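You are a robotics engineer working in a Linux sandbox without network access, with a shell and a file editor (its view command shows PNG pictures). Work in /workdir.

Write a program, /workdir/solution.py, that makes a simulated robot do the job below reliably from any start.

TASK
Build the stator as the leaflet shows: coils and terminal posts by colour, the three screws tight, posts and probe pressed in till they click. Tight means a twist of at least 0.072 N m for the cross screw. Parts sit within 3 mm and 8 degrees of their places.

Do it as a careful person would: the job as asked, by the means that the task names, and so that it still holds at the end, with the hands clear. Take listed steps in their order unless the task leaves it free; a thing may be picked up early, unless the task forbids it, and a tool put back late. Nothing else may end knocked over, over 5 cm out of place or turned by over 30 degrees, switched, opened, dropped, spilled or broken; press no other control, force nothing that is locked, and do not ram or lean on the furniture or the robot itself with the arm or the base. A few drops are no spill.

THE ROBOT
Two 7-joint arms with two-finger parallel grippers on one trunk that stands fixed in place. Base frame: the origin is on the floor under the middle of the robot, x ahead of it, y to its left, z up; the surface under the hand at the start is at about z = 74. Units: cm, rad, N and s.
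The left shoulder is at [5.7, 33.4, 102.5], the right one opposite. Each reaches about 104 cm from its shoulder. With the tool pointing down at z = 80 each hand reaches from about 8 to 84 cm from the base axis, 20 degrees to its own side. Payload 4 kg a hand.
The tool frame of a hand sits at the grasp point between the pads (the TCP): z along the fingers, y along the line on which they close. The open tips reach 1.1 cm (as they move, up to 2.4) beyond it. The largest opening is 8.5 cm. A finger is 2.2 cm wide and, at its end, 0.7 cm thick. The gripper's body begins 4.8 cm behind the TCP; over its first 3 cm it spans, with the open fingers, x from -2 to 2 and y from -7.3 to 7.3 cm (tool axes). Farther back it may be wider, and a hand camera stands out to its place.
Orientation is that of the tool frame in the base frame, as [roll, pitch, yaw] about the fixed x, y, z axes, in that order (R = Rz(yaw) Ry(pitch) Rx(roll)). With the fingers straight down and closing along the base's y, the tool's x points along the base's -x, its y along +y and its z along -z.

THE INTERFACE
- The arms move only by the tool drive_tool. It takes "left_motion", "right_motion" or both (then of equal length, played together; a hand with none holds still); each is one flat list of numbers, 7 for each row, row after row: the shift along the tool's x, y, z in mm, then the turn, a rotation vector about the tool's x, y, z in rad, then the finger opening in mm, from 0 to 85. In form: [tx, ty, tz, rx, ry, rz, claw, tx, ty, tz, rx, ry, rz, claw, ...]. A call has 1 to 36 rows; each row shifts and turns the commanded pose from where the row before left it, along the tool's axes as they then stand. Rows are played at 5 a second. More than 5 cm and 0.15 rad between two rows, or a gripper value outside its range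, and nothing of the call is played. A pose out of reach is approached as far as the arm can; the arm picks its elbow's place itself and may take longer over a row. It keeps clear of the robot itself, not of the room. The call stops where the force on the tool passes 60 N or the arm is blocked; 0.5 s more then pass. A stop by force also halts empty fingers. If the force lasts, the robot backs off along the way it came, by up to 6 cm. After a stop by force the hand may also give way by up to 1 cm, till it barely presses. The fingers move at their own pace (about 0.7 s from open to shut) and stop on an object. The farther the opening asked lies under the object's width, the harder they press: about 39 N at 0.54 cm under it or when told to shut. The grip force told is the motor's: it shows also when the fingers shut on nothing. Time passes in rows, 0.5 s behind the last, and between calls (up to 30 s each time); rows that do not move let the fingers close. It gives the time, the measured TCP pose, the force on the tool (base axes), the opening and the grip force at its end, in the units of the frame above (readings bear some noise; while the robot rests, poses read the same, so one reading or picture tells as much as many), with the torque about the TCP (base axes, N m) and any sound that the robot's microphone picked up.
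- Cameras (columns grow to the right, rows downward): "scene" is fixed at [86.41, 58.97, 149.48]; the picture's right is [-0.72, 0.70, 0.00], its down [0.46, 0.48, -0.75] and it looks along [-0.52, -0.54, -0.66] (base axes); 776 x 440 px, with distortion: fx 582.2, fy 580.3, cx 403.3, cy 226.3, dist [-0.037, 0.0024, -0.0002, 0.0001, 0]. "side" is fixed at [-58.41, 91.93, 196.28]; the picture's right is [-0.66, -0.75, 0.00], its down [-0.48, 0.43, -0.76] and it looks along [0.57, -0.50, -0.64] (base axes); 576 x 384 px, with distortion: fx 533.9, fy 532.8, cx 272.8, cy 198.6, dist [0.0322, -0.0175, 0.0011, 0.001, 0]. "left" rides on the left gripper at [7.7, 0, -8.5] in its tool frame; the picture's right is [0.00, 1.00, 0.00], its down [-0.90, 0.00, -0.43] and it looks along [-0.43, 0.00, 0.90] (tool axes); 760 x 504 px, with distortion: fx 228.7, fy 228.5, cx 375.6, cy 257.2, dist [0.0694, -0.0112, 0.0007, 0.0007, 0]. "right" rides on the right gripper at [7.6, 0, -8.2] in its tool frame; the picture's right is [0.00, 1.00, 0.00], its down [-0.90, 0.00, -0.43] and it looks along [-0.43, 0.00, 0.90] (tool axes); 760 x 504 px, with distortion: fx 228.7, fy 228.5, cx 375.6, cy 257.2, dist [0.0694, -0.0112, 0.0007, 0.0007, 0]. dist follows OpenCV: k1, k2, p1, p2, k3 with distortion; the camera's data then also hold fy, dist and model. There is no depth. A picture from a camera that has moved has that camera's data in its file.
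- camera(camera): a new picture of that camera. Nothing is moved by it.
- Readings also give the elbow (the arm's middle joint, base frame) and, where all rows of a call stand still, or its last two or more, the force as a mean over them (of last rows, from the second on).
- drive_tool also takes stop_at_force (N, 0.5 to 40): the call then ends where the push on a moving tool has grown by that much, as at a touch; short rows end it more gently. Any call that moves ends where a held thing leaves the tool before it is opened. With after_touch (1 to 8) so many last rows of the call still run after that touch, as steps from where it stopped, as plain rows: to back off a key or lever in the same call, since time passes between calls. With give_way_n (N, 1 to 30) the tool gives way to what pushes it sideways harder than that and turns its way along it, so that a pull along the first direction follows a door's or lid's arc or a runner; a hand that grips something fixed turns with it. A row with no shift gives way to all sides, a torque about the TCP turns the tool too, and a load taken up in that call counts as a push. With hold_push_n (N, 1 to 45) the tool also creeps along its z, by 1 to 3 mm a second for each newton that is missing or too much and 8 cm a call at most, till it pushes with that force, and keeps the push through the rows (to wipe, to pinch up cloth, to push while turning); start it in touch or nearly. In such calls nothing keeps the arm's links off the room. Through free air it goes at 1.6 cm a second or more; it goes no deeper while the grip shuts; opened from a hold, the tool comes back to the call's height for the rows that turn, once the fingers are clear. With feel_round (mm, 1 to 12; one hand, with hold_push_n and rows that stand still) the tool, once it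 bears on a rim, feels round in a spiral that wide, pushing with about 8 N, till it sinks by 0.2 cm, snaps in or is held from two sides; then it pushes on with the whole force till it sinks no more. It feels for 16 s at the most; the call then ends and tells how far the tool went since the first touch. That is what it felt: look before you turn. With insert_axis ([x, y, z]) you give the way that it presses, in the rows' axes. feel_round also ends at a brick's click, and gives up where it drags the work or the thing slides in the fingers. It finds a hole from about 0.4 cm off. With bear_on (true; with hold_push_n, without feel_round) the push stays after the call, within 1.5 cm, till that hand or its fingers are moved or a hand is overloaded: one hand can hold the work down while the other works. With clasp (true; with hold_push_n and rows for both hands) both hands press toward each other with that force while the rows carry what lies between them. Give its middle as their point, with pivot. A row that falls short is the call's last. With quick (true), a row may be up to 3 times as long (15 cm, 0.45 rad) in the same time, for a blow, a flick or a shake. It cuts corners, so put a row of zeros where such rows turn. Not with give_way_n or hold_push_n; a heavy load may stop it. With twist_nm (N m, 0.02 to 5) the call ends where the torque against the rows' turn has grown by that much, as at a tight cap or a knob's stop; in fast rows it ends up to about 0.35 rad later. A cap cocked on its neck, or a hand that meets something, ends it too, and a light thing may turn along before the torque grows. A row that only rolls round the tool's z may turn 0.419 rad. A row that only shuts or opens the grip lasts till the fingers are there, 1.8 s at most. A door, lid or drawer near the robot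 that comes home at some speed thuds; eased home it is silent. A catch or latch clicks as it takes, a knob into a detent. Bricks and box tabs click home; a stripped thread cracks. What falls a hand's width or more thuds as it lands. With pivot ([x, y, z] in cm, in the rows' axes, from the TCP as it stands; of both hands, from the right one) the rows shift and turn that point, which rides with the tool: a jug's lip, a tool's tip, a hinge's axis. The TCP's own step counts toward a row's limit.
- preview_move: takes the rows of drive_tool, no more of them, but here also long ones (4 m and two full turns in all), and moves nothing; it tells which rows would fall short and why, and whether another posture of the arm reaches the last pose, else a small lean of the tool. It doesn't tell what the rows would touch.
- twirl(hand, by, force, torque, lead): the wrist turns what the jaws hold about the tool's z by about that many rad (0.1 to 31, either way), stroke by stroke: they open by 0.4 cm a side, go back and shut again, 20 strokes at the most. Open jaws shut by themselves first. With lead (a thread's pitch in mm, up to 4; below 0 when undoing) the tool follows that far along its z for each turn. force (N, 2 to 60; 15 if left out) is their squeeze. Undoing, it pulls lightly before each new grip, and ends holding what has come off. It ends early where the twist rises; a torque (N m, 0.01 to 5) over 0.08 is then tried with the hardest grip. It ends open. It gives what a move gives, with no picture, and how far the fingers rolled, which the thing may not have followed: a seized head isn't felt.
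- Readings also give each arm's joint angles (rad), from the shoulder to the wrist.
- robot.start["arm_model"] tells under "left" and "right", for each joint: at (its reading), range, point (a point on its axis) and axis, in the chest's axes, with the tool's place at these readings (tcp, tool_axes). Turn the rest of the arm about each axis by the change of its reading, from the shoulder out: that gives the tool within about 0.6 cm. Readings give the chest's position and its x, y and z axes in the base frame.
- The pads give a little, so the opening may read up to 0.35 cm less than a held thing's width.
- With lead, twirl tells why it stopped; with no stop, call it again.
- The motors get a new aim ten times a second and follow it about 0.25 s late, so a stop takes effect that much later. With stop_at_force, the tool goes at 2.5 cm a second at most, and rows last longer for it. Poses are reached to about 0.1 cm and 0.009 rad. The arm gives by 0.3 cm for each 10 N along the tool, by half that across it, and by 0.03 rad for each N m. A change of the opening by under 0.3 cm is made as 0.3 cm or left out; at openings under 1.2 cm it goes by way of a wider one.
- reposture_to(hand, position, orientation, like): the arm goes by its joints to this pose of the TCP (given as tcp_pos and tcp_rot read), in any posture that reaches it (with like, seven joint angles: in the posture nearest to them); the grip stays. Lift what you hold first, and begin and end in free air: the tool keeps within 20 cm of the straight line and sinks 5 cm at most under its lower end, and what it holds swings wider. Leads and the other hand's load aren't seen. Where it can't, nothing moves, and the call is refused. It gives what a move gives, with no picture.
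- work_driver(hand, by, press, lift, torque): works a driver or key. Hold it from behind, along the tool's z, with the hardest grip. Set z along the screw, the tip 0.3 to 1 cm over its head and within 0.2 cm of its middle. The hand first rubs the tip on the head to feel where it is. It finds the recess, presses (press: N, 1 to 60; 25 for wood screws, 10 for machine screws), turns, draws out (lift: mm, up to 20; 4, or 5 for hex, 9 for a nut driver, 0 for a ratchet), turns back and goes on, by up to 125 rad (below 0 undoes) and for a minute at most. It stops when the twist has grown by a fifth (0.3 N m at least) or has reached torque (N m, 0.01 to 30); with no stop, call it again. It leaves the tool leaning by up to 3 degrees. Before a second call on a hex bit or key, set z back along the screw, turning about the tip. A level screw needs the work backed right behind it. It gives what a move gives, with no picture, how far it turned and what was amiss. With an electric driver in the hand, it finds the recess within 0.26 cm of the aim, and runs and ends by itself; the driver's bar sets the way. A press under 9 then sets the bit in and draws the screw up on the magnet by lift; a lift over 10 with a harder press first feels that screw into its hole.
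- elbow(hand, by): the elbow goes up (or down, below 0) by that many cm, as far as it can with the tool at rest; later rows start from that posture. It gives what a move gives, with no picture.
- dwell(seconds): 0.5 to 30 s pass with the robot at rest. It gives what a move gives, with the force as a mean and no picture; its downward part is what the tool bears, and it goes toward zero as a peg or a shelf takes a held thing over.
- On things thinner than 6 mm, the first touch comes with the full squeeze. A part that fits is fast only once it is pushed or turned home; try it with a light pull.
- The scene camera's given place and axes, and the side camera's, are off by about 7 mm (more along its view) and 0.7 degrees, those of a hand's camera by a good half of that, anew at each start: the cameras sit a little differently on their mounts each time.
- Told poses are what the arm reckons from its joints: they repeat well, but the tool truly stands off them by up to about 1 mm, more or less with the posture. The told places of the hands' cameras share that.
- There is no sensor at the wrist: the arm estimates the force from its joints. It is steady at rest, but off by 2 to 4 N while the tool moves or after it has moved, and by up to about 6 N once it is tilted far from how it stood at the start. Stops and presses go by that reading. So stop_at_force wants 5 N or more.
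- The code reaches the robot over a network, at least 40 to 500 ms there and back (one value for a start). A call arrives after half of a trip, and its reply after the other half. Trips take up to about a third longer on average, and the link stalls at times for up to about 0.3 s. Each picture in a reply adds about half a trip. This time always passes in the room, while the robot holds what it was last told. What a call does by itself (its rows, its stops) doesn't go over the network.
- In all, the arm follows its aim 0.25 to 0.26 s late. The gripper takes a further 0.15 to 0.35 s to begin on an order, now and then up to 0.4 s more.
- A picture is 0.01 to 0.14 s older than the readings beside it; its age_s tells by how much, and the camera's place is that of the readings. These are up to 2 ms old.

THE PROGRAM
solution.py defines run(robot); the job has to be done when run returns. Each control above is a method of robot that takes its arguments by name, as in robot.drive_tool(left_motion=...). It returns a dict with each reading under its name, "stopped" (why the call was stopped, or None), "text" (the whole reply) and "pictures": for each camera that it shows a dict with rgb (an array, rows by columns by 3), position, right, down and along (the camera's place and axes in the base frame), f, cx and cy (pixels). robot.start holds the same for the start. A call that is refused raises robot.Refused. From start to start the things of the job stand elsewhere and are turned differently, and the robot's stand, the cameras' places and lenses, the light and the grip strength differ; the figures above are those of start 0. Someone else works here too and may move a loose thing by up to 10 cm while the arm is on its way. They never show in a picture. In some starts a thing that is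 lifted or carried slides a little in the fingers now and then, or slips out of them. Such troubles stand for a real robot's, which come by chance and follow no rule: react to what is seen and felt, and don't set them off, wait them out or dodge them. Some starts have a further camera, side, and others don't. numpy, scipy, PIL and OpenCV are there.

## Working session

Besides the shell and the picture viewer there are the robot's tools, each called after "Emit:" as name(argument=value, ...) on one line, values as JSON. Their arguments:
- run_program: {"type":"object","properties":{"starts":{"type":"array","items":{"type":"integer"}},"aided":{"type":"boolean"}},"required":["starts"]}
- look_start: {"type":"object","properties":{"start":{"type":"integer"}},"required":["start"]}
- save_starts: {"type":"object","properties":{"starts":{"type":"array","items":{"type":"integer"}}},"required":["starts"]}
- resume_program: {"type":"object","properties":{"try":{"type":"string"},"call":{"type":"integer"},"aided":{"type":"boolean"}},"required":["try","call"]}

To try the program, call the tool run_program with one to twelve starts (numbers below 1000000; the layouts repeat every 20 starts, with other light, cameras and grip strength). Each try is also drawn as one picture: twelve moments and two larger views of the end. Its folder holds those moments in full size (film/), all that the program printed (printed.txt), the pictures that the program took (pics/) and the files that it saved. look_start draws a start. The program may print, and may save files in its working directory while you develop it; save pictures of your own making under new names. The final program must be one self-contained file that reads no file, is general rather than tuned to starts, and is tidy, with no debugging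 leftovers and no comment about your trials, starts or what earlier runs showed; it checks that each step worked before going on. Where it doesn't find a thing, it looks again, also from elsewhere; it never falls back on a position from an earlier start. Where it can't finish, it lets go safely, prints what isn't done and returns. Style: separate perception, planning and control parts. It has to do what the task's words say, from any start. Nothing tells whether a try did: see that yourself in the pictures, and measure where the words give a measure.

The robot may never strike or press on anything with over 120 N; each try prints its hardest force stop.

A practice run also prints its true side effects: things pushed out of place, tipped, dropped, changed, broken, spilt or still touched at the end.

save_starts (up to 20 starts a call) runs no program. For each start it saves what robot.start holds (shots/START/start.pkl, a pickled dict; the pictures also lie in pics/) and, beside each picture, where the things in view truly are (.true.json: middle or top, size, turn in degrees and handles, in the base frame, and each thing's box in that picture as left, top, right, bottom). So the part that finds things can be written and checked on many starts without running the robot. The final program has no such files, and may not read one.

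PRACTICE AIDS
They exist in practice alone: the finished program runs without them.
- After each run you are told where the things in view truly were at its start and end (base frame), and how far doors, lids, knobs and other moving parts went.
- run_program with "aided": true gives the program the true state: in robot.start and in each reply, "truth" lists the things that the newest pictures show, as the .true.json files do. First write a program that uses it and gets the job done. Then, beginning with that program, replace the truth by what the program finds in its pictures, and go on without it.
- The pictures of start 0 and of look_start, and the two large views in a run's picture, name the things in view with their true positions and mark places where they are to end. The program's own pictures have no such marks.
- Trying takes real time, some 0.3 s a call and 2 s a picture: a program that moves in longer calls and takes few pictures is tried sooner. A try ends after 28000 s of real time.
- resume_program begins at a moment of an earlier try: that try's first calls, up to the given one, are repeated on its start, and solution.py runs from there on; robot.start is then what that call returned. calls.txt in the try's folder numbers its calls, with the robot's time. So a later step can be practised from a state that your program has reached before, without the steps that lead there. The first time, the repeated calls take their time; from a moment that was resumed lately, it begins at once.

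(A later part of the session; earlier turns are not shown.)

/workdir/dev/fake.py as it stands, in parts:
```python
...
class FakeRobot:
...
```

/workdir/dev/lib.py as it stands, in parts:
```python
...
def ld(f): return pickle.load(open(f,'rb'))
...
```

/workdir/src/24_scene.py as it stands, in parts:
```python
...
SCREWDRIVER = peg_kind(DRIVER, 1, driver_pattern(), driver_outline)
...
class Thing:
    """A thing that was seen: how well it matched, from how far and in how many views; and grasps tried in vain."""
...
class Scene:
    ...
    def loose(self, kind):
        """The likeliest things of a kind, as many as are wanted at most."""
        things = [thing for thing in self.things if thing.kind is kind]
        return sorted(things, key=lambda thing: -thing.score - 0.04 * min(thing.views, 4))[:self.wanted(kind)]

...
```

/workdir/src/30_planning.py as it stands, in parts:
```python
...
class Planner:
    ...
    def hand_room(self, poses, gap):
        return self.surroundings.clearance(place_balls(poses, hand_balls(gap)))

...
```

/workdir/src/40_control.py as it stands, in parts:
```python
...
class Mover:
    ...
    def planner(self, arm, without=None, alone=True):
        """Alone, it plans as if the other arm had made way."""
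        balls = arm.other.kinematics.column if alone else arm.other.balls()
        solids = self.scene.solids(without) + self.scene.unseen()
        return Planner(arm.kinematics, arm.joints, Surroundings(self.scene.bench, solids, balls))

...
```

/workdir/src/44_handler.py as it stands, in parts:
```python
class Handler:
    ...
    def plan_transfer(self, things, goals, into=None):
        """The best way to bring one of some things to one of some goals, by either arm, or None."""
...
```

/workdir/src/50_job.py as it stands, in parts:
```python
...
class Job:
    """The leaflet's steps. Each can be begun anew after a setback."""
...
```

```bash
cd /workdir; cat src/30_planning.py; cat dev/hooks.py dev/build.py dev/lg.sh
```

```text
# ======================================================================================
# Planning: what the arms can reach, what is in their way, and how to get there
# ======================================================================================

class Kinematics:
    """One arm's model. All methods work on many postures at once."""

    def __init__(self, model, chest):
        self.zero = np.array(model["at"])
        self.low, self.high = np.array(model["range"]).T + np.array([[0.1], [-0.1]])
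        self.low[[3, 5]], self.high[0] = (0.22, 0.15), 1.22
        self.points = apply(chest, model["point"])
        self.axes = unit(np.array(model["axis"]) @ chest[:3, :3].T)
        tool_axes = Rotation.from_matrix(np.array(model["tool_axes"]).T).as_matrix()
        self.tool = chest @ frame(tool_axes, model["tcp"])
        self.shoulder = self.points[1]
        self.column = np.array([[*(self.shoulder - depth * UP), 5.5] for depth in (0, 8, 16, 24)])

    def forward(self, joints):
        """The joints' places and axes, and the tool's pose."""
        angles = np.atleast_2d(joints) - self.zero
        moved = np.tile(np.eye(4), (len(angles), 1, 1))
        points, axes = [], []
        for angle, point, axis in zip(angles.T, self.points, self.axes):
            points.append(moved[:, :3, :3] @ point + moved[:, :3, 3])
            axes.append(moved[:, :3, :3] @ axis)
            cross = np.cross(np.eye(3), axis)
            link = np.tile(np.eye(4), (len(angles), 1, 1))
            link[:, :3, :3] += (np.sin(angle)[:, None, None] * cross
                                + (1 - np.cos(angle))[:, None, None] * (cross @ cross))
            link[:, :3, 3] = point - link[:, :3, :3] @ point
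            moved = moved @ link
        return np.stack(points, 1), np.stack(axes, 1), moved @ self.tool

    def solve(self, poses, seeds, rounds=30):
        """Postures near the seeds that reach the poses, and which of them do."""
        joints = np.clip(np.atleast_2d(seeds), self.low, self.high)
        poses = np.broadcast_to(poses, (len(joints), 4, 4))
        for count in range(rounds + 1):
            points, axes, tools = self.forward(joints)
            twist = Rotation.from_matrix(poses[:, :3, :3] @ tools[:, :3, :3].transpose(0, 2, 1))
            error = np.c_[(poses[:, :3, 3] - tools[:, :3, 3]) / 30, twist.as_rotvec()]
            if count == rounds:
                return joints, np.linalg.norm(error, axis=1) < 0.002
            columns = np.concatenate([np.cross(axes, tools[:, None, :3, 3] - points) / 30, axes], 2)
            jacobian = columns.transpose(0, 2, 1)
            damping = 1e-4 + 0.05 * (error ** 2).sum(1)
            pseudo = columns @ np.linalg.inv(jacobian @ columns + damping[:, None, None] * np.eye(6))
            ease = -0.3 * self.strain(joints)[1] * (count < rounds - 8)
            change = ease + (pseudo @ (error - (jacobian @ ease[..., None])[..., 0])[..., None])[..., 0]
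            change /= np.maximum(1, np.abs(change).max(1, keepdims=True) / 0.5)
            joints = np.clip(joints + change, self.low, self.high)

    def carry(self, places, seeds):
        """Postures that bring the tool to places with the wrist left as in the seeds, and which do."""
        joints, moving = np.array(seeds), [0, 1, 3]
        for _ in range(12):
            points, axes, tools = self.forward(joints)
            error = places - tools[:, :3, 3]
            columns = np.cross(axes, tools[:, None, :3, 3] - points)[:, moving]
            system = columns @ columns.transpose(0, 2, 1) + 30 * np.eye(3)
            joints[:, moving] += np.clip(np.linalg.solve(system, columns @ error[..., None])[..., 0], -0.3, 0.3)
            joints = np.clip(joints, self.low, self.high)
        return joints, np.linalg.norm(error, axis=1) < 4

    def strain(self, joints):
        """How far the elbow is swung out and joints crowd their limits; also the gradient."""
        over = np.maximum(joints - self.high + 0.35, 0) - np.maximum(self.low + 0.35 - joints, 0)
        swing = joints * [0, 0, 1, 0, 0, 0, 0]
        return (2 * over ** 2 + 0.25 * swing ** 2).sum(-1), 4 * over + 0.5 * swing

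    def seeds(self, pose):
        """Elbow-up postures that face the pose, with the wrist turned various ways."""
        wrist = apply(pose, [0, 0, -31]) - self.points[0]
        heading = np.clip(np.arctan2(wrist[1], wrist[0]) * np.sign(self.axes[0, 2]), -2, 2)
        rolls = (0,) if pose[2, 2] < -0.8 else (-1.7, 1.7)
        return np.array([[heading, 0.7, 0, 1.5, roll, 1.1, spin] for roll in rolls for spin in (-2, 0, 2)])

    def links(self, joints):
        """Balls (x, y, z, radius) along the upper arm and forearm."""
        points = self.forward(joints)[0]
        centres = np.stack([points[:, a] + t * (points[:, b] - points[:, a])
                            for a, b in ((1, 3), (3, 5)) for t in np.linspace(0.2, 1, 5)], 1)
        return np.concatenate([centres, np.full(centres.shape[:2] + (1,), 5.5)], 2)


def hand_balls(gap):
    """Balls (x, y, z, radius) that cover the hand and wrist, in the tool frame."""
    tip, half, skin = fingertip(gap), gap / 2, PAD_THICKNESS / 2
    finger = [(x, half + skin, tip - z, skin)
              for x in np.linspace(-1, 1, 4) * (PAD_HALF_WIDTH - skin) for z in (skin, 1.0, 1.7, 2.4)]
    finger += [(0, half + 0.8, tip - 3.9, 1.3), (0, half + 1.5, tip - 5.4, 1.7),
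               (0, 3.3 + gap / 4, -5.5, 2.0), (0, 4.0 + gap / 7, -8.0, 2.0), (0, 1.6, -7.0, 2.3),
               (7.8, 1.2, -9.0, 2.6)]
    wrist = [(0, 0, z, 4.8) for z in (-12, -16, -20, -25, -30)] + [(6, 0, -17, 3.5), (4.5, 0, -10.5, 2.4)]
    return np.r_[finger, np.array(finger) * [1, -1, 1, 1], wrist]


class Surroundings:
    """What an arm has to keep clear of: the bench, convex solids and the other arm's balls."""

    def __init__(self, bench, solids, balls):
        self.bench, self.solids, self.balls = bench, solids, balls

    def with_balls(self, balls):
        return Surroundings(self.bench, self.solids, np.r_[self.balls, balls])

    def clearance(self, balls):
        """The least room that each set of balls has."""
        centres, radii = balls[..., :3], balls[..., 3]
        room = room_from(self.solids, centres)
        if len(self.balls):
            squares = ((centres ** 2).sum(-1)[..., None] - 2 * centres @ self.balls[:, :3].T
                       + (self.balls[:, :3] ** 2).sum(-1))
            room = np.minimum(room, (np.sqrt(np.maximum(squares, 0)) - self.balls[:, 3]).min(-1))
        above = centres[..., 2] - self.bench + np.where(radii < 0.5, 1.0, 0.0)
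        return (np.minimum(room, above) - radii).min(-1)


class Planner:
    """Finds postures and routes for one arm, as it stands, in given surroundings."""

    def __init__(self, kinematics, joints, surroundings):
        self.kinematics, self.joints, self.surroundings = kinematics, joints, surroundings

    def hand_room(self, poses, gap):
        return self.surroundings.clearance(place_balls(poses, hand_balls(gap)))

    def arm_is_clear(self, joints):
        return (self.surroundings.clearance(self.kinematics.links(joints)) > 2) & (np.abs(joints[:, 2]) < 1.6)

    def postures(self, poses):
        """The easiest posture for each pose and its cost, which is infinite out of reach."""
        arm = self.kinematics
        best, costs = np.tile(self.joints, (len(poses), 1)), np.full(len(poses), np.inf)
        near = [k for k, pose in enumerate(poses)
                if np.linalg.norm(apply(pose, [0, 0, -31]) - arm.shoulder) < 73.6]
        if not near:
            return best, costs
        seeds = [np.r_[arm.seeds(poses[k]), [self.joints]] for k in near]
        owners = np.repeat(near, [len(group) for group in seeds])
        joints, reached = arm.solve(np.array(poses)[owners], np.concatenate(seeds))
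        reached &= self.arm_is_clear(joints)
        cost = arm.strain(joints)[0] + 0.04 * np.abs(joints - self.joints).sum(1)
        for owner, posture, value in zip(owners[reached], joints[reached], cost[reached]):
            if value < costs[owner]:
                best[owner], costs[owner] = posture, value
        return best, costs

    def stroke_costs(self, strokes):
        """Postures and costs for strokes: lists of poses, passed in line from the first on."""
        if not len(strokes):
            return np.zeros((0, 7)), np.zeros(0)
        strokes = np.array(strokes)
        postures, costs = self.postures(strokes[:, 0])
        alive = np.flatnonzero(np.isfinite(costs))
        joints = postures[alive]
        for poses in strokes[alive, 1:].transpose(1, 0, 2, 3) if len(alive) else ():
            joints, reached = self.kinematics.solve(poses, joints, 14)
            costs[alive] += np.where(reached & self.arm_is_clear(joints), self.kinematics.strain(joints)[0], np.inf)
        return postures, costs

    def descents(self, tools, gaps, height):
        """Postures at a height above tool poses, and what it costs to go down from there."""
        room = np.array([self.hand_room(tool, gap)[0] for tool, gap in zip(tools, gaps)])
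        postures, costs = np.tile(self.joints, (len(tools), 1)), np.full(len(tools), np.inf)
        free = np.flatnonzero(room > 0.03)
        postures[free], costs[free] = self.stroke_costs([[raised(tools[k], height), tools[k]] for k in free])
        return postures, costs + 0.8 * ramp(room, 1.2, 0)

    def way_is_clear(self, joints, tools, balls, margin):
        """Whether a way keeps its margin, or at least as much room as there is at its ends."""
        room = self.surroundings.clearance(np.concatenate(
            [place_balls(tools, balls), self.kinematics.links(joints)], 1))
        gone = [np.linalg.norm(tools[:, :3, 3] - end[:3, 3], axis=1) for end in tools[[0, -1]]]
        wanted = np.minimum(room[0] + 0.2 * gone[0], room[-1] + 0.2 * gone[1]) - 0.2
        return bool((room >= np.minimum(margin, wanted)).all())

    def hop_is_clear(self, first, last, balls, margin):
        """Whether the arm may go by its joints from one posture to another."""
        count = int(8 + 12 * np.abs(last - first).max())
        joints = np.linspace(first, last, count)
        tools = self.kinematics.forward(joints)[2]
        path = tools[:, :3, 3]
        return (np.linalg.norm(path - np.linspace(path[0], path[-1], count), axis=1).max() < 16
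                and path[:, 2].min() > path[[0, -1], 2].min() - 3.5
                and self.way_is_clear(joints, tools, balls, margin))

    def line_is_clear(self, first, last, balls, margin):
        """Whether the tool may go straight from one pose to another."""
        length, angle = apart(first, last)
        tools, joints = [first] + between(first, last, int(max(length / 2.5, angle / 0.15)) + 1), [self.joints]
        for tool in tools[1:]:
            posture, reached = self.kinematics.solve(tool, joints[-1], 8)
            if not reached[0]:
                return False
            joints.append(posture[0])
        return self.way_is_clear(np.array(joints), np.array(tools), balls, margin)

    def detours(self, goal):
        """Postures between the present one and the goal, higher up or to the side."""
        arm = self.kinematics
        ends = arm.forward([self.joints, goal])[2][:, :3, 3]
        outward = np.array([0, np.sign(arm.shoulder[1]), 0])
        places, seeds = [], []
        for t in np.linspace(0, 1, 7):
            place = ends[0] + t * (ends[1] - ends[0])
            back = unit((arm.shoulder - place) * [1, 1, 0])
            for lift, draw, side in ((0, 0, 0), (3, 0, 0), (1, 9, 0), (1, -9, 0), (1, -17, 0), (7, 0, 0), (13, 0, 0),
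                                     (8, 8, 0), (10, 0, 16), (22, 0, 0), (22, 14, 0), (22, -12, 0)):
                places.append(place + lift * UP + draw * back + side * outward)
                seeds.append(self.joints + t * (goal - self.joints))
        seeds = np.array(seeds)
        seeds[:, 5] = np.maximum(seeds[:, 5], 0.7)
        stops, reached = arm.carry(np.array(places), seeds)
        return stops[reached]

    def lanes(self, goal):
        """Postures all along the way and beside it, with the tool as high and as turned as at either end."""
        seeds = np.array([self.joints, goal])
        tools = self.kinematics.forward(seeds)[2]
        ends = tools[:, :3, 3]
        spots = ends[0] + grid(*[np.arange(-96, 97, 8.0)] * 2, 0)
        spots = np.r_[ends, spots[distance(spots[:, None], np.linspace(*ends, 12)).min(1) < 17]]
        stops = [(frame(tool[:3, :3], (*spot[:2], z)), seed) for tool, seed in zip(tools, seeds) if tool[2, 2] < -0.6
                 for z in np.unique(ends[:, 2].round(1)) for spot in spots]
        if not stops:
            return seeds[:0]
        postures, reached = self.kinematics.solve(*map(np.array, zip(*stops)), 20)
        return postures[reached & self.arm_is_clear(postures)]

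    def hop_costs(self, nodes, risk):
        """What hops between postures cost: their time, or with a load their time and length weighed by risk."""
        times = 2.8 * np.abs(nodes[:, None] - nodes).max(2)
        if not risk:
            return 1.1 + times
        costs, places = np.zeros_like(times), self.kinematics.forward(nodes)[2][:, :3, 3]
        for k, node in enumerate(nodes):
            joints = node + np.array([1, 3, 5])[:, None, None] / 6 * (nodes[k:] - node)
            risks = risk(self.kinematics.forward(joints.reshape(-1, 7))[2]).reshape(3, -1).mean(0)
            lengths = np.linalg.norm(places[k:] - places[k], axis=1)
            costs[k:, k] = costs[k, k:] = 0.3 + (0.2 + times[k, k:] + 0.12 * lengths) * (0.15 + risks)
        return costs

    def route(self, goal, balls, margin, risk=None):
        """Postures that lead to the goal posture by clear hops, or None. Hops are tested as they come in question."""
        stops = np.r_[self.detours(goal), self.lanes(goal)] if risk else self.detours(goal)
        room = self.surroundings.clearance(place_balls(self.kinematics.forward(np.r_[[goal], stops])[2], balls))
        nodes = np.r_[[self.joints, goal], stops[room[1:] > margin]]
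        costs, clear = self.hop_costs(nodes, risk), {}
        for _ in range(400 if risk else 1500):
            following, path = dijkstra(costs, indices=1, return_predecessors=True)[1], [0]
            if following[0] < 0:
                break
            while path[-1] != 1:
                path.append(following[path[-1]])
            for hop in sorted(zip(path, path[1:]), key=min):
                clear[hop] = hop in clear or self.hop_is_clear(*nodes[list(hop)], balls, margin)
                if not clear[hop]:
                    costs[hop] = costs[hop[::-1]] = np.inf
                    break
            else:
                return nodes[path[1:]]
        return self.route(goal, balls, margin) if risk else None


import pickle as _pickle
np.set_printoptions(precision=2, suppress=True, linewidth=200)
_count = [0, 0, 0.0]
_log = open("log.txt", "w", buffering=1)
_hops = open("hops.txt", "w", buffering=1)
def note(*a): print(f"[{_count[1]} t={_count[2]:.0f} v{_count[0]}]", *a, file=_log)
_call = Rig.call
def _logged(self, control, **arguments):
    _before = _count[2], np.abs(getattr(self, arguments["hand"]).joints - arguments["like"]).max() if control == "reposture_to" else 0
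    try:
        reply = _call(self, control, **arguments)
    except Refusal as e:
        note(f"   {control} REFUSED {str(e)[:24]}", arguments.get("hand"), np.array(arguments.get("like", [])), *[a.joints for a in self.arms])
        raise
    except Lost as e:
        _count[1] += 1; note("   LOST in", control, e.thing.kind.name, e.thing.middle, [a.gap for a in self.arms])
        raise
    _count[1] += 1; _count[2] = reply.get("clock") or _count[2]
    self.last = reply
    if control == "reposture_to":
        a = getattr(self, arguments["hand"])
        print(_count[1], round(_count[2] - _before[0], 1), round(_before[1], 2), round(np.abs(a.joints - arguments["like"]).max(), 2), a.load and a.load.kind.name, a.pose[:3, 3], file=_hops)
    extra = [l for l in reply["text"].splitlines() if l.strip() and not re.match(r"(clock|left_|right_|chest|(left|right) joints allow)", l)]
    extra = [l for l in extra if not reply["stopped"] or reply["stopped"] not in l]
    if control != "camera" and (reply["stopped"] or extra):
        note(f"   {control}: {str(reply['stopped']).split('; the commanded')[0]} | {' '.join(extra)[:420]}")
    return reply
Rig.call = _logged
_look = Arm.look
def _saving(self):
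    view = _look(self)
    _count[0] += 1
    r = self.rig.last
    pic = dict(r["pictures"][self.name])
    pic["rgb"] = cv2.imencode(".png", pic["rgb"])[1]
    hands = [(view.tool, view.gap), (self.other.pose, self.other.gap)]
    _pickle.dump(dict(pic=pic, hands=hands, error=self.mount.error.copy(), gains=self.mount.gains, truth=r.get("truth"), arm=self.name, joints=[a.joints for a in self.rig.arms], call=_count[1]), open(f"v{_count[0]:03d}.pkl", "wb"))
    return view
Arm.look = _saving
_KINDS = {k.name: k for k in [LEAFLET, *BIG_TO_SMALL]}
_STATE = None
def _plain(t): return t and {**t.__dict__, "kind": t.kind.name}
def _thing(d): return d and Thing(**{**d, "kind": _KINDS[d["kind"]]})
_HOLES = SCREW_HOLES + CLICK_HOLES
def note_truth(rig, thing):
    ts = [t for t in rig.last.get("truth") or [] if thing.kind.name.split()[-1] in t["name"] and distance(t["centre"], thing.middle) < 3]
    if ts:
        t = min(ts, key=lambda t: np.linalg.norm(t["centre"] - thing.middle))
        note("   truth", t["name"], np.array(t["centre"]) - thing.middle, "tilt", t["tilt"])
def checkpoint(job, steps=()):
    sc, h = job.scene, job.handler
    m = h.meeting and {**h.meeting.__dict__, **{k: {**getattr(h.meeting, k).__dict__} for k in ("waist", "level", "head", "above")}}
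    for k in ("level", "above") if m else (): m[k]["arm"] = m[k]["arm"].name
    state = dict(things=[_plain(t) for t in sc.things], fitted=[_plain(t) for t in sc.fitted], bare=np.packbits(sc.bare), bench=sc.bench, count=_count[:],
                 arms=[dict(error=a.mount.error, gains=a.mount.gains, readings=a.mount.readings[-8:], load=_plain(a.load), claw=a.claw) for a in job.rig.arms],
                 left=len(steps), pegs={_HOLES.index(k): sc.fitted.index(v) for k, v in job.pegs.items()}, turned={_HOLES.index(k): v for k, v in job.turned.items()},
                 homes={k.name: v for k, v in h.homes.items()}, meeting=m)
    _pickle.dump(state, open(f"cp_{_count[1]}.pkl", "wb"))
    note("CHECKPOINT next:", steps[0][0] if steps else "-")
def restore(job, steps):
    if not _STATE: return steps
    import base64, zlib
    state = _pickle.loads(zlib.decompress(base64.b64decode(_STATE))); sc = job.scene
    sc.things, sc.fitted = [[_thing(d) for d in state[k]] for k in ("things", "fitted")]
    sc.bare = np.unpackbits(state["bare"])[:sc.bare.size].reshape(sc.bare.shape).astype(bool); sc.bench = state["bench"]; sc.surveyed = True
    _count[1:] = state["count"][1:]
    for a, d in zip(job.rig.arms, state["arms"]):
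        a.mount.error, a.mount.gains, a.mount.readings, a.load, a.claw = d["error"], d["gains"], d["readings"], _thing(d["load"]), d["claw"]
    job.pegs = {_HOLES[k]: sc.fitted[v] for k, v in state.get("pegs", {}).items()}
    job.turned.update({_HOLES[k]: v for k, v in state.get("turned", {}).items()})
    job.handler.homes = {_KINDS[k]: v for k, v in state.get("homes", {}).items()}
    m = state.get("meeting")
    if m:
        for k in ("level", "above"): m[k] = Stance(**{**m[k], "arm": getattr(job.rig, m[k]["arm"])})
        job.handler.meeting = Meeting(**{**m, "waist": Grasp(**m["waist"]), "head": Grasp(**m["head"])})
    return steps[len(steps) - state.get("left", len(steps) - len(sc.fitted) - 1):]
"""build.py dev [extra.py ...] [cp=runs/X/cp_N.pkl] | final: writes solution.py"""
import sys,glob,base64,zlib
mode=sys.argv[1]
files=sorted(glob.glob('/workdir/src/*.py'))
if mode=='dev': files+=['/workdir/dev/hooks.py']+[a for a in sys.argv[2:] if a.endswith('.py')]
text=''.join(open(f).read() for f in files)
for a in sys.argv[2:]:
    if a.startswith('cp='): text+='_STATE = %r\n'%base64.b64encode(zlib.compress(open(a[3:],'rb').read()))
compile(text,'solution.py','exec')
open('/workdir/solution.py','w').write(text)
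print(len(text.splitlines()),'lines')
#!/bin/bash
# lg.sh run start from to : compact log between call numbers
awk -v a=$3 -v b=$4 '{n=substr($1,2)+0; if(n>=a&&n<=b) print}' /workdir/runs/0$1_start$2/log.txt | grep -v -E "${5:-XXXX}" | sed -E 's/np\.float64//g; s/ +/ /g; s/t=[0-9]+ //; s/drive_tool: //; s/\((left|right) hand\): //; s/the push on the tool has grown by/push+/' | cut -c1-${W:-150}
```

```bash
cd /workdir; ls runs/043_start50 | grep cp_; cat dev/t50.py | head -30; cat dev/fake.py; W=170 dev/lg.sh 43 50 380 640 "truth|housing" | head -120
```

```text
cp_125.pkl
cp_170.pkl
cp_187.pkl
cp_222.pkl
cp_258.pkl
cp_298.pkl
cp_341.pkl
cp_360.pkl
cp_384.pkl
cp_402.pkl
cp_438.pkl
cp_46.pkl
cp_474.pkl
cp_517.pkl
cp_555.pkl
cp_87.pkl
from lib import *
import lib
KINDS={k.name:k for k in [LEAFLET,*BIG_TO_SMALL]}
def scene_from(d):
    f=sorted(glob.glob(d+'/cp_*.pkl'),key=lambda f:int(f.split('cp_')[1][:-4]))
    sc=Scene(); sc.surveyed=True
    if f:
        st=ld(f[0]); sc.things=[Thing(**{**t,'kind':KINDS[t['kind']]}) for t in st['things']]; sc.bench=st['bench']
        sc.bare=np.unpackbits(st['bare'])[:sc.bare.size].reshape(sc.bare.shape).astype(bool)
    else:
        vs=[saved_view(d,k) for k in range(1,9)]
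        for k,v in enumerate(vs): w=saved_view(d,14 if k<4 else 11); v.mount=saved_view(d,next(j for j in range(15,33) if saved_view(d,j).arm==v.arm)).mount
        sc.surveyed=False; sc.find_leaflet(vs); sc.take_in(vs,BIG_TO_SMALL); sc.surveyed=True
    return sc
def run(d,ks):
    sc=scene_from(d); n=0
    for k in ks:
        try: v=saved_view(d,k)
        except: break
        if not v.truth: continue
        out=[]; n+=1
        for t in sc.sight(v,SCREWS):
            if t.pose[2,2]>-.8: continue
            c=t.middle; al=min(v.truth,key=lambda t:distance(t['centre'],c)); dd=distance(al['centre'],c)
            tag=(al['name'][-7:]+('UP' if al['name']=='cross screw' and abs(al['centre'][2]-75)<.15 else '')) if dd<3 else 'none'
            out.append(f"{tag} {t.score/.7:.2f} d{dd:.1f} r{t.range:.0f} @{c[0]:.0f},{c[1]:.0f}")
        if out: print(d[-10:],k,' | '.join(out))
    print(n,'views')
if __name__=='__main__':
    for s in (4,3,10): run(f'/workdir/runs/039_start{s}',range(15,33))
from lib import *
SC=ld('/workdir/tmp/scenes.pkl'); KINDS={k.name:k for k in [LEAFLET,*BIG_TO_SMALL]}
class FakeRobot:
    class Refused(Exception): pass
    def __init__(s,n): s.start=ld(f'/workdir/shots/{n}/start.pkl')
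def scene_of(n,scene=None):
    sc=scene or Scene(); d=SC[n]; sc.things=[Thing(KINDS[a],b,c) for a,b,c in d['things']]; sc.bare=d['bare']; return sc
[380 v49] work_driver: None | turned: 14.765
[381 v49] work_driver: None | turned: 14.259
[382 v49] work_driver: the twist has grown | turned: 9.704
[383 v49] work_driver: the twist has grown | turned: 0.0
[384 v49] CHECKPOINT next: laying the screwdriver down
[391 v49] taker gap 2.48 False [ 2.3 -0.5 1.7] [-1. 1.4 -2.1]
[399 v49] stopped in row 5 the force on the tool changed by as much as was asked | 
[399 v49] put down 0.84 [42.04 1.01 76.01]
[402 v49] CHECKPOINT next: blue post
[405 v50] pick blue post right [ 51.81 -29.93 74.7 ] 0.89 [0.35 0. 0.5 0.61] 0
[410 v50] stopped in row 9 the force on the tool changed by as much as was asked | 
[411 v50] gripped True -0.09 0.47 [2.1 2. 0.2]
[421 v50] taker gap 1.4 False [ 0. 1.3 -0.3] [4.6 0.2 2.3]
[429 v51] stopped in row 15 the force on the tool changed by as much as was asked | 
[429 v51] inserted [-0.01 -0. 0.06] [-0.4 0.6 -0.7]
[435 v51] stopped in row 13 the force on the tool changed by as much as was asked | 
[435 v51] head at blue post 0.08 [-0.1 0.6 0.4] 0.71
[436 v51] pushed 20 [58.92 -0.94 87.37] [-1.6 2.3 20.2]
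[437 v51] None | heard: snap
[437 v51] pushed 28 [58.7 -0.86 87.28] [-1.3 1.9 28.8]
[438 v51] CHECKPOINT next: red post
[442 v52] pick red post right [ 68.69 -25.65 74.69] 0.85 [0.48 0. 0.5 0.51] 0
[446 v52] stopped in row 10 the force on the tool changed by as much as was asked | 
[447 v52] gripped True -0.11 0.47 [ 1.7 -0.1 -0.8]
[455 v52] taker gap 1.4 False [-0.4 -0.8 0.3] [2.9 2.8 0.9]
[463 v53] stopped in row 9 the force on the tool changed by as much as was asked | 
[463 v53] inserted [ 0.02 -0.06 0.84] [0.6 0.1 0.1]
[464 v53] None | the left tool went since the first touch: [0.11, -0.13, -0.07]
[464 v53] felt [ 0.12 -0.18 0.15] [-5.9 5.4 7. ]
[472 v53] stopped in row 13 the force on the tool changed by as much as was asked | 
[472 v53] head at red post 0.13 [-0.3 1. 0.1] 0.7
[473 v53] None | heard: snap
[473 v53] pushed 20 [62.88 5.41 87.29] [-1.7 2.4 20. ]
[474 v53] CHECKPOINT next: yellow post
[478 v54] pick yellow post right [ 72.03 -31.75 74.7 ] 0.93 [4.38 3.13 0.5 0.52] 0
[481 v55] pick yellow post right [ 72.04 -31.75 74.7 ] 0.89 [4.05 3.14 0.5 0.52] 1
[484 v56] pick yellow post right [ 72.03 -31.74 74.7 ] 0.91 [4.06 3.14 0.5 0.52] 2
[487 v57] pick yellow post right [ 72.05 -31.72 74.7 ] 0.88 [0.03 0. 0.5 0.52] 3
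[491 v57] stopped in row 11 the force on the tool changed by as much as was asked | 
[492 v57] gripped True -0.09 0.47 [1.4 1.3 0.4]
[500 v57] taker gap 1.4 False [ 0.5 0.5 -0.9] [3.3 2.4 1.2]
[508 v58] stopped in row 9 the force on the tool changed by as much as was asked | 
[508 v58] inserted [-0.03 -0.01 0.74] [-1. 0.3 -0.5]
[509 v58] stopped in row 3 it sank and bears again, or is held from two sides | the left tool went since the first touch: [-0.15, 0.03, 0.02]
[509 v58] felt [-0.15 -0.01 0.2 ] [ 0.7 0.3 -0.5]
[515 v58] stopped in row 12 the force on the tool changed by as much as was asked | 
[515 v58] head at yellow post 0.17 [0.1 1. 0.9] 0.71
[516 v58] None | heard: snap
[516 v58] pushed 20 [55.25 5.88 87.28] [-1.6 2.4 19.2]
[517 v58] CHECKPOINT next: probe
[521 v59] pick probe right [ 66.92 -45.79 74.7 ] 0.87 [0.43 0.02 0.56 0.65] 0
[525 v59] stopped in row 10 the force on the tool changed by as much as was asked | 
[526 v59] gripped True -0.09 0.6 [ 0.7 -1.2 1.2]
[536 v59] taker gap 1.27 False [-0.4 1.1 -0.4] [ 4.7 -0.4 1.9]
[546 v60] stopped in row 14 the force on the tool changed by as much as was asked | 
[546 v60] inserted [0.09 0.03 1.33] [-0.4 -0.9 -0.9]
[547 v60] None | the left tool went since the first touch: [-0.06, 0.13, -0.5]
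[547 v60] felt [0.02 0.15 0.5 ] [-0.6 -1.9 7.9]
[553 v60] stopped in row 20 the force on the tool changed by as much as was asked | 
[553 v60] head at probe 0.75 [0.5 1.2 0.3] 0.71
[554 v60] None | heard: snap
[554 v60] pushed 20 [52.69 3.78 84.89] [-0.2 1.9 18.7]
[555 v60] CHECKPOINT next: putting the screwdriver back
[558 v61] driver home 38.07 1.31
[562 v62] pick screwdriver right [42.11 1.04 75.19] 0.77 [0.11 0. 2.72 0. ] 0
[568 v62] stopped in row 10 the force on the tool changed by as much as was asked | 
[569 v62] gripped True -0.08 2.52 [-0.9 2.1 3.4]
[573 v62] stopped in row 12 the force on the tool changed by as much as was asked | 
[573 v62] put down 0.09 [42.09 1.03 75.27]
[578 v63] driver home 37.97 1.28
[581 v64] pick screwdriver right [41.99 0.92 75.13] 0.77 [0.12 0. 2.72 0. ] 0
[587 v64] stopped in row 10 the force on the tool changed by as much as was asked | 
[588 v64] gripped True -0.03 2.55 [-0.6 1.8 3.8]
[594 v64] stopped in row 12 the force on the tool changed by as much as was asked | 
[594 v64] put down 0.07 [41.97 0.99 75.25]
[599 v65] driver home 38.07 1.29
[602 v66] pick screwdriver right [41.92 0.97 75.13] 0.79 [0.2 0.01 2.72 0. ] 0
[606 v66] stopped in row 9 the force on the tool changed by as much as was asked | 
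[607 v66] gripped True -0.04 2.55 [0.9 0.4 4.5]
[613 v66] stopped in row 11 the force on the tool changed by as much as was asked | 
[613 v66] put down 0.05 [42.03 0.98 75.23]
[618 v67] driver home 38.05 1.32
[621 v68] pick screwdriver right [41.93 1.06 75.14] 0.77 [0.1 0.01 2.72 0. ] 0
[625 v68] stopped in row 10 the force on the tool changed by as much as was asked | 
[626 v68] gripped True -0.04 2.55 [0.3 0.9 4. ]
[630 v68] stopped in row 11 the force on the tool changed by as much as was asked | 
[630 v68] put down 0.07 [42.03 0.95 75.26]
[635 v69] driver home 37.98 1.28
[638 v70] pick screwdriver right [42. 0.9 75.12] 0.74 [0.12 0. 2.72 0. ] 0
```

```bash
cd /workdir; W=190 dev/lg.sh 43 46 230 520 "housing" | head -130
```

```text
[230 v37] CHECKPOINT next: screw 2
[234 v38] pick screw right [ 73.86 -10.14 74.33] 0.86 [0.14 0.03 0.86 0. ] 0
[238 v38] stopped in row 10 the force on the tool changed by as much as was asked | 
[239 v38] gripped True -0.04 0.88 [ 0.8 -0.5 0. ]
[244 v38] stopped in row 12 the force on the tool changed by as much as was asked | 
[244 v38] put down -0.04 [56.01 -4.99 74.3 ]
[250 v39] pick screw right [56.04 -4.93 74.33] 0.87 [0.08 0. 0.42 1.47] 0
[254 v39] stopped in row 10 the force on the tool changed by as much as was asked | 
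[255 v39] gripped True -0.03 0.4 [0.4 0.3 0. ]
[265 v39] taker gap 0.88 False [ 2.3 -1.8 -2.4] [-2. 2.9 -2.8]
[273 v40] truth cross screw [-0.04 -0.26 0.05] tilt 1
[277 v40] stopped in row 9 the force on the tool changed by as much as was asked | 
[277 v40] inserted [-0.05 0.03 1.04] [ 1.4 -2.7 -0.4]
[278 v40] stopped in row 3 it sank and bears again, or is held from two sides | the left tool went since the first touch: [0.04, 0.41, -1.23]
[278 v40] felt [ 0. 0.44 -0.19] [ 0.9 -1.8 0.1]
[285 v40] stopped in row 15 the force on the tool changed by as much as was asked | 
[285 v40] head at screw -0.09 [-0.2 -1.9 0.8] 1.86
[286 v40] CHECKPOINT next: screw 3
[290 v41] pick screw right [ 68.01 -19.52 75.4 ] 0.66 [0.2 0. 0.86 1.24] 0
[295 v41] gripped True 0.0 0.88 [ 0.7 -0.7 -0.6]
[300 v42] truth cross screw [-0.06 0.1 -0.03] tilt 0
[304 v42] stopped in row 14 the force on the tool changed by as much as was asked | 
[304 v42] inserted [-0.02 0.02 -0.05] [ 1. 0. -0.8]
[314 v42] stopped in row 14 the force on the tool changed by as much as was asked | 
[314 v42] head at screw -0.12 [ 0.4 -1.6 -0.3] 1.11
[315 v42] CHECKPOINT next: tightening screw 1
[320 v43] pick screwdriver right [ 53.8 -33.37 75.11] 0.77 [0.16 0. 2.72 3.38] 0
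[324 v43] stopped in row 10 the force on the tool changed by as much as was asked | 
[325 v43] gripped True 0.02 2.84 [0.2 1.5 0.6]
[334 v43] taker gap 2.92 False [ 2.2 -0.2 -1.3] [-1.6 1.6 -4.1]
[342 v43] stopped in row 13 the force on the tool changed by as much as was asked | 
[344 v44] bit 0.18 0.99 [-0.4 0.05 16.3 ] 2.92
[350 v45] aim [70.01 1.74 82.87] lean 6.0 [ 0.45 0.98 -0.06 0.47 0.05 1.59 2.15]
[350 v45] truth cross screw [-0.05 -0.01 -0.05] tilt 0
[351 v45] work_driver: the bit has left its recess | turned: 0.733
[359 v46] aim [69.87 1.74 82.76] lean 5.8 [ 0.46 0.98 0.01 0.47 -0.01 1.59 2.16]
[359 v46] truth cross screw [ 0. -0. -0.05] tilt 0
[360 v46] work_driver: the bit has left its recess | turned: 2.391
[366 v46] stopped in row 16 the force on the tool changed by as much as was asked | 
[368 v47] bit -0.06 1.0 [-1.45 0.14 16.17] 2.92
[370 v47] stopped in row 12 the force on the tool changed by as much as was asked | 
[373 v48] bit 0.07 0.98 [-1.42 0.17 16.17] 2.92
[378 v48] stopped in row 15 the force on the tool changed by as much as was asked | 
[380 v49] bit 0.06 0.79 [-1.44 0.18 16.24] 2.92
[383 v49] stopped in row 15 the force on the tool changed by as much as was asked | 
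[386 v50] bit 0.0 0.83 [-1.36 0.16 16.17] 2.92
[390 v50] stopped in row 12 the force on the tool changed by as much as was asked | 
[392 v51] bit 0.07 0.88 [-1.91 0.12 16.19] 2.92
[395 v51] stopped in row 14 the force on the tool changed by as much as was asked | 
[398 v52] bit 0.06 0.97 [-1.22 0.12 16.2 ] 2.92
[403 v52] stopped in row 15 the force on the tool changed by as much as was asked | 
[405 v53] bit 0.05 1.0 [-1.26 0.13 16.24] 2.92
[407 v53] stopped in row 13 the force on the tool changed by as much as was asked | 
[410 v54] bit 0.0 1.0 [-1.21 0.14 16.2 ] 2.92
[415 v54] stopped in row 13 the force on the tool changed by as much as was asked | 
[417 v55] bit 0.03 1.0 [-1.21 0.12 16.23] 2.92
[419 v55] stopped in row 13 the force on the tool changed by as much as was asked | 
[422 v56] bit 0.01 1.0 [-1.1 0.15 16.2 ] 2.92
[422 v56] SETBACK tightening screw 1 the screwdriver doesn't sit straight in the hand
[432 v56] taker gap 2.44 False [ 1.6 4. -2.6] [-2.9 -1.2 -2.5]
[442 v56] stopped in row 9 the force on the tool changed by as much as was asked | 
[442 v56] put down 0.34 [52.04 -5.01 75.5 ]
[453 v58] pick screwdriver right [51.96 -5.23 75.18] 0.8 [0.27 0.01 2.72 3.32] 0
[457 v58] stopped in row 10 the force on the tool changed by as much as was asked | 
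[458 v58] gripped True -0.03 2.52 [1.5 0.7 0.7]
[467 v58] taker gap 3.16 False [ 1.1 -0.9 -1.6] [-0.5 3.8 -3.1]
[476 v58] stopped in row 13 the force on the tool changed by as much as was asked | 
[478 v59] bit 0.14 0.99 [-0.42 -0.06 16.21] 3.16
[484 v60] aim [69.87 1.62 82.89] lean 6.0 [ 0.45 0.97 -0.07 0.48 0.05 1.58 2.15]
[484 v60] truth cross screw [-0.03 -0.01 -0.15] tilt 0
[485 v60] work_driver: the bit has slid off the head | turned: 0.0
[490 v61] aim [69.97 1.65 82.78] lean 6.0 [ 0.48 0.97 0.14 0.49 -0.12 1.58 -2.52]
[490 v61] truth cross screw [-0.12 0.03 -0.11] tilt 0
[491 v61] work_driver: the bit has slid off the head | turned: 0.0
[498 v61] stopped in row 15 the force on the tool changed by as much as was asked | 
[500 v62] bit -0.0 1.0 [-0.36 -0.03 16.21] 3.16
[505 v63] aim [69.83 1.72 82.86] lean 6.1 [ 0.47 0.96 0.07 0.51 -0.06 1.57 -2.52]
[505 v63] truth cross screw [ 0.04 0.01 -0.09] tilt 0
[506 v63] work_driver: the bit has slid off the head | turned: 0.087
[512 v64] aim [69.8 1.62 82.74] lean 5.9 [ 0.45 0.98 -0.01 0.48 0.01 1.58 -2.01]
[512 v64] truth cross screw [ 0.12 0.07 -0.07] tilt 0
[513 v64] work_driver: the bit has slid off the head | turned: 0.0
[520 v64] stopped in row 16 the force on the tool changed by as much as was asked | 
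```

```bash
cd /workdir; W=150 dev/lg.sh 43 46 520 720 "housing|stopped in row|truth" | head -80; cat > dev/t70.py <<'E'
from fake import *
import sys
def job_from(n,cp):
    job=Job(FakeRobot(n%20)); st=ld(cp); sc=job.scene
    T=lambda d: d and Thing(**{**d,'kind':KINDS[d['kind']]})
    sc.things,sc.fitted=[[T(d) for d in st[k]] for k in ('things','fitted')]
    sc.bare=np.unpackbits(st['bare'])[:sc.bare.size].reshape(sc.bare.shape).astype(bool); sc.bench=st['bench']; sc.surveyed=True
    job.handler.homes={KINDS[k]:v for k,v in st['homes'].items()}
    return job
if __name__=='__main__':
    job=job_from(50,'/workdir/runs/043_start50/cp_555.pkl'); sc=job.scene
    home=job.handler.homes[SCREWDRIVER]; d=sc.loose(SCREWDRIVER)[0]
    print(home, d.pose)
    for t in sc.things: print(t.kind.name,t.middle)
    plan=job.handler.plan_transfer([d],[home]); print(plan.arm.name,plan.cost,plan.grasp)
    pl=job.mover.planner(plan.arm,d)
    for g in (2.52,3.0,3.22,3.52,4.02):
        print(g,pl.hand_room(home@plan.grasp.tool,g))
E
cd dev; OMP_NUM_THREADS=1 python t70.py
```

```text
[522 v65] bit -0.02 1.0 [-0.45 0.01 16.18] 3.16
[525 v66] aim [69.82 1.71 82.73] lean 5.7 [ 0.46 0.98 0.06 0.47 -0.04 1.59 -2.01]
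[526 v66] work_driver: the bit has slid off the head | turned: 0.0
[530 v67] aim [69.95 1.65 82.77] lean 6.1 [ 0.47 0.96 0.1 0.51 -0.08 1.57 -2.52]
[531 v67] work_driver: the bit has slid off the head | turned: 0.087
[539 v68] bit -0.01 1.0 [-0.54 0.04 16.17] 3.16
[544 v69] aim [69.95 1.63 82.76] lean 6.0 [ 0.46 0.96 0.07 0.51 -0.06 1.57 -2.53]
[545 v69] work_driver: the bit has slid off the head | turned: 0.0
[551 v70] aim [70.09 1.55 82.69] lean 6.2 [ 0.46 0.96 0.06 0.51 -0.05 1.56 -2.52]
[552 v70] work_driver: the bit has left its recess | turned: 0.925
[561 v71] bit 0.0 1.0 [-0.28 0.02 16.18] 3.16
[566 v72] aim [69.94 1.59 82.84] lean 5.6 [ 0.47 1. 0.09 0.43 -0.09 1.62 -2. ]
[567 v72] work_driver: the bit has left its recess | turned: 0.628
[573 v73] aim [69.85 1.61 82.86] lean 6.1 [ 0.46 0.97 0.07 0.49 -0.06 1.58 -2. ]
[574 v73] work_driver: the bit has slid off the head | turned: 0.087
[582 v74] bit -0.02 1.0 [-0.29 0.03 16.16] 3.16
[586 v75] aim [69.87 1.63 82.74] lean 5.9 [ 0.46 0.98 0.05 0.48 -0.04 1.58 -2.01]
[587 v75] work_driver: the bit has slid off the head | turned: 0.0
[591 v76] aim [69.81 1.55 82.67] lean 5.9 [ 0.46 0.98 0.06 0.48 -0.05 1.58 -2. ]
[592 v76] work_driver: the bit has slid off the head | turned: 0.0
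[593 v76] SETBACK tightening screw 1 the screw doesn't get tight
[603 v76] taker gap 2.48 False [-2.2 2.6 -1.1] [-0.9 0.2 -3.2]
[611 v76] put down 0.12 [54.01 -7.04 75.27]
[622 v78] pick screwdriver right [53.92 -7.08 75.14] 0.78 [0.13 0.01 2.72 3.33] 0
[629 v78] gripped True -0.01 2.52 [-1. 1.8 0.5]
[640 v78] taker gap 3.16 False [-0.3 -1.4 -0.5] [-1.3 2.7 -3.5]
[650 v79] bit 0.12 0.99 [-0.47 0.05 16.29] 3.16
[654 v80] aim [69.88 1.66 82.71] lean 6.0 [ 0.46 0.98 -0.01 0.48 0.01 1.58 2.15]
[655 v80] work_driver: the bit has left its recess | turned: 3.857
[661 v81] aim [69.79 1.65 82.69] lean 5.6 [ 0.41 0.98 -0.21 0.48 0.18 1.59 2.63]
[662 v81] work_driver: the bit has slid off the head | turned: 6.912
[669 v82] bit 0.01 0.8 [-0.52 0.08 16.29] 3.16
[673 v83] aim [70.01 1.77 82.59] lean 6.1 [ 0.45 0.97 -0.02 0.49 0.02 1.57 2.15]
[674 v83] work_driver: None | turned: 12.497
[675 v83] work_driver: None | turned: 14.259
[676 v83] work_driver: the twist has grown | turned: 6.126
[677 v83] work_driver: the twist has grown | turned: 0.087
[678 v83] CHECKPOINT next: tightening screw 2
[684 v84] bit -0.04 1.0 [-0.55 0.06 16.25] 3.16
[689 v85] aim [73.91 10.73 82.76] lean 5.9 [ 0.34 0.98 0.13 0.47 -0.12 1.59 -2.37]
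[690 v85] work_driver: None | turned: 14.067
[691 v85] work_driver: None | turned: 14.277
[692 v85] work_driver: the twist has grown | turned: 10.088
[693 v85] work_driver: the twist has grown | turned: 0.07
[694 v85] CHECKPOINT next: tightening screw 3
[700 v86] bit -0.02 0.99 [-0.64 0.06 16.23] 3.16
[705 v87] aim [63.04 9.98 82.74] lean 0.5 [ 0.42 0.82 0.1 0.79 -0.07 1.54 -0.35]
[706 v87] work_driver: the bit has slid off the head | turned: 0.332
[710 v88] aim [63.07 10.1 82.75] lean 0.2 [ 0.22 0.83 -0.45 0.85 0.32 1.52 2.07]
[711 v88] work_driver: the bit has left its recess | turned: 2.548
[718 v89] bit -0.06 1.0 [-0.59 0.03 16.17] 3.16
[[ -0.056  -0.25   -0.967  54.984]
 [  0.014  -0.968   0.25  -39.392]
 [ -0.998   0.      0.058  74.547]
 [  0.      0.      0.      1.   ]] [[-0.029  0.866 -0.499 47.092]
 [-0.05  -0.5   -0.865  9.819]
 [-0.998 -0.     0.058 74.588]
 [ 0.     0.     0.     1.   ]]
housing [58.895  3.495 73.954]
rack [ 58.089 -28.046  74.007]
rack [ 57.898 -17.597  74.007]
screwdriver [ 34.052 -34.757  75.129]
yellow post [41.049 10.714 74.699]
yellow post [41.248  6.139 74.7  ]
yellow post [44.604  6.511 74.702]
yellow post [37.96  11.462 74.705]
leaflet [83.288  4.054 74.005]
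screwdriver [42.     1.    75.175]
right 1.1063104073845704 Grasp(tool=array([[-0.058,  0.   ,  0.998, -1.007],
       [ 0.   ,  1.   ,  0.   ,  0.   ],
       [-0.998, -0.   , -0.058, 12.362],
       [ 0.   ,  0.   ,  0.   ,  1.   ]]), width=2.72, opening=4.0200000000000005, cost=np.float64(0.0), low=True, slack=0.0, sidle=0.0, lengthwise=False, reserve=0.0)
2.52 [0.89]
3.0 [0.927]
3.22 [0.948]
3.52 [0.979]
4.02 [1.039]
```

```bash
cd /workdir; grep -E "pick .* post" runs/04[13]_start*/log.txt runs/038_start*/log.txt | sed -E 's/np\.float64//g; s/ +/ /g; s/runs\///; s/\/log.txt//' | awk '{print}' | grep -E "\[ ?[0-9.]+ (2\.[5-9]|3\.)[0-9]* " | cut -c1-140; grep -E "pick .* post" runs/04[13]_start*/log.txt runs/038_start*/log.txt | wc -l; sed -n 1,302p src/22_shapes.py | grep -n "def " ; cat dev/t44.py
```

```text
041_start34:[525 t=1524 v64] pick blue post right [ 68.05 -19.91 74.75] 0.86 [4.27 3.13 0.5 2.01] 0
041_start34:[599 t=1654 v69] pick red post right [ 61.62 -21.61 74.75] 0.86 [4.16 3.12 0.5 0.51] 1
041_start39:[1305 t=3535 v195] pick yellow post right [45.96 -8.37 74.7 ] 0.89 [4.15 3.13 0.5 0.5 ] 0
043_start33:[527 t=1558 v61] pick yellow post right [ 62.62 -25.34 74.7 ] 0.9 [3.88 3.14 0.5 0.53] 0
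043_start42:[534 t=1808 v63] pick yellow post right [ 52.99 -14.67 74.73] 0.86 [3.7 3.09 0.5 0.51] 0
043_start42:[537 t=1812 v64] pick yellow post right [ 53.01 -14.73 74.73] 0.87 [4.1 3.14 0.5 0.51] 1
043_start44:[549 t=1817 v68] pick blue post right [ 59.35 -19.19 74.71] 0.91 [4.16 3.13 0.5 0.65] 0
043_start44:[679 t=2085 v80] pick yellow post left [44.21 24.65 74.72] 0.87 [4.13 3.14 0.5 0.55] 0
043_start44:[682 t=2088 v81] pick yellow post left [44.26 24.61 74.72] 0.88 [4.1 3.13 0.5 0.55] 1
043_start45:[589 t=2025 v79] pick blue post right [ 62.41 -17.6 74.69] 0.84 [4.07 3.14 0.5 0.59] 0
043_start45:[628 t=2119 v82] pick red post right [ 82.44 -21.87 74.69] 0.83 [3.11 3.11 1.4 0.49] 0
043_start45:[670 t=2218 v85] pick yellow post right [ 74.42 -26.52 74.7 ] 0.69 [4.02 3.1 0.5 0.51] 0
043_start46:[922 t=2751 v107] pick yellow post right [ 83.14 -36.13 74.69] 0.91 [1.42 3.13 1.4 0.91] 0
043_start47:[563 t=1817 v65] pick yellow post right [ 73.22 -28.61 74.7 ] 0.86 [4.16 3.08 0.5 0.5 ] 0
043_start48:[497 t=1592 v56] pick yellow post right [ 48.5 -30.85 74.71] 0.85 [4.06 3.13 0.5 0.51] 0
043_start48:[500 t=1597 v57] pick yellow post right [ 48.5 -30.91 74.71] 0.87 [4.12 3.14 0.5 0.51] 1
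043_start49:[561 t=1633 v61] pick yellow post right [ 66.4 -14.65 74.73] 0.92 [4.16 3.14 0.5 0.52] 0
043_start50:[478 t=1744 v54] pick yellow post right [ 72.03 -31.75 74.7 ] 0.93 [4.38 3.13 0.5 0.52] 0
043_start50:[481 t=1747 v55] pick yellow post right [ 72.04 -31.75 74.7 ] 0.89 [4.05 3.14 0.5 0.52] 1
043_start50:[484 t=1751 v56] pick yellow post right [ 72.03 -31.74 74.7 ] 0.91 [4.06 3.14 0.5 0.52] 2
043_start51:[612 t=1960 v78] pick blue post right [ 58.71 -35.98 74.7 ] 0.85 [3.86 3.13 0.5 0.53] 0
043_start51:[652 t=2042 v81] pick red post right [ 64.64 -34.11 74.7 ] 0.83 [3.91 3.13 0.5 1.02] 0
043_start51:[695 t=2130 v84] pick yellow post right [ 59.04 -40.51 74.71] 0.88 [4.32 3.13 0.5 0.51] 0
043_start52:[513 t=1746 v61] pick yellow post right [ 48.16 -47.04 74.7 ] 0.77 [4.04 3.13 0.5 0.59] 0
038_start20:[519 t=1829 v64] pick blue post right [ 56.1 -16.45 74.68] 0.85 [3.92 3.13 0.5 0.58]
038_start21:[507 t=1514 v60] pick yellow post right [ 75.38 -24.92 74.66] 0.91 [4.17 3.14 0.5 0.58]
038_start23:[468 t=1502 v59] pick blue post right [ 71.16 -19.93 74.92] 0.81 [3.64 3.11 0.5 1.1 ]
038_start25:[643 t=1988 v81] pick red post right [ 82.54 -21.9 74.76] 0.88 [1.59 3.13 1.4 0.99]
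038_start26:[739 t=2259 v85] pick yellow post right [ 83.13 -35.96 74.7 ] 0.86 [2.96 3.14 1.4 0.49]
038_start28:[904 t=2358 v99] pick yellow post right [ 48.67 -30.9 74.71] 0.86 [4.04 3.14 0.5 0.57]
038_start28:[907 t=2361 v100] pick yellow post right [ 48.65 -30.81 74.71] 0.88 [3.98 3.13 0.5 0.57]
038_start28:[910 t=2364 v101] pick yellow post right [ 48.65 -30.93 74.71] 0.88 [3.94 3.13 0.5 0.57]
124
5:def faces_eye(edges, eye):
10:def silhouette(edges, eye, depth):
15:def lit_top(edges, eye):
21:def sector(material, inner, outer, height, first, last, count):
28:def plate_outline(eye):
37:def housing_outline(eye):
49:def ring_outline(eye):
64:def coil_outline(colour):
76:def bow(inner, outer, half):
85:def prism_edges(material, corners, low, high, free, eye):
97:def toppled_outline(colour):
106:    def outline(eye):
116:def peg_outline(peg):
117:    def outline(eye):
143:def driver_outline(eye):
151:def bit_outline(eye):
159:def rack_outline(eye):
166:def leaflet_outline(eye):
171:def pads_outline(gap):
183:def grid(xs, ys, z):
187:def circle(radius, count, z):
191:def around(centres, radius, count=4):
195:def housing_pattern(empty):
206:def ring_pattern():
214:def coil_pattern(colour):
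224:def toppled(down):
230:def toppled_pattern(colour, down):
247:def lying(peg):
252:def peg_pattern(peg):
265:def upended_pattern():
272:def driver_pattern():
273:    def strip(heights, sides):
282:def rack_pattern():
290:def on_leaflet(ups, sides):
296:def leaflet_pattern():
from lib import *
# t44.py run_start x y z radius views...
d=glob.glob(f'/workdir/runs/0{sys.argv[1]}_start{sys.argv[2]}')[0]; p=np.array(list(map(float,sys.argv[3:6]))); R=float(sys.argv[6]); ims=[]
for k in map(int,sys.argv[7:]):
    v=saved_view(d,k); uv=v.project(p); r=R*229/np.linalg.norm(p-v.eye)
    ims.append(overlay(v,[p[None]],330,window=(*(uv-r),*(uv+r))))
mont(ims,min(len(ims),5),'/workdir/tmp/m.png')
```

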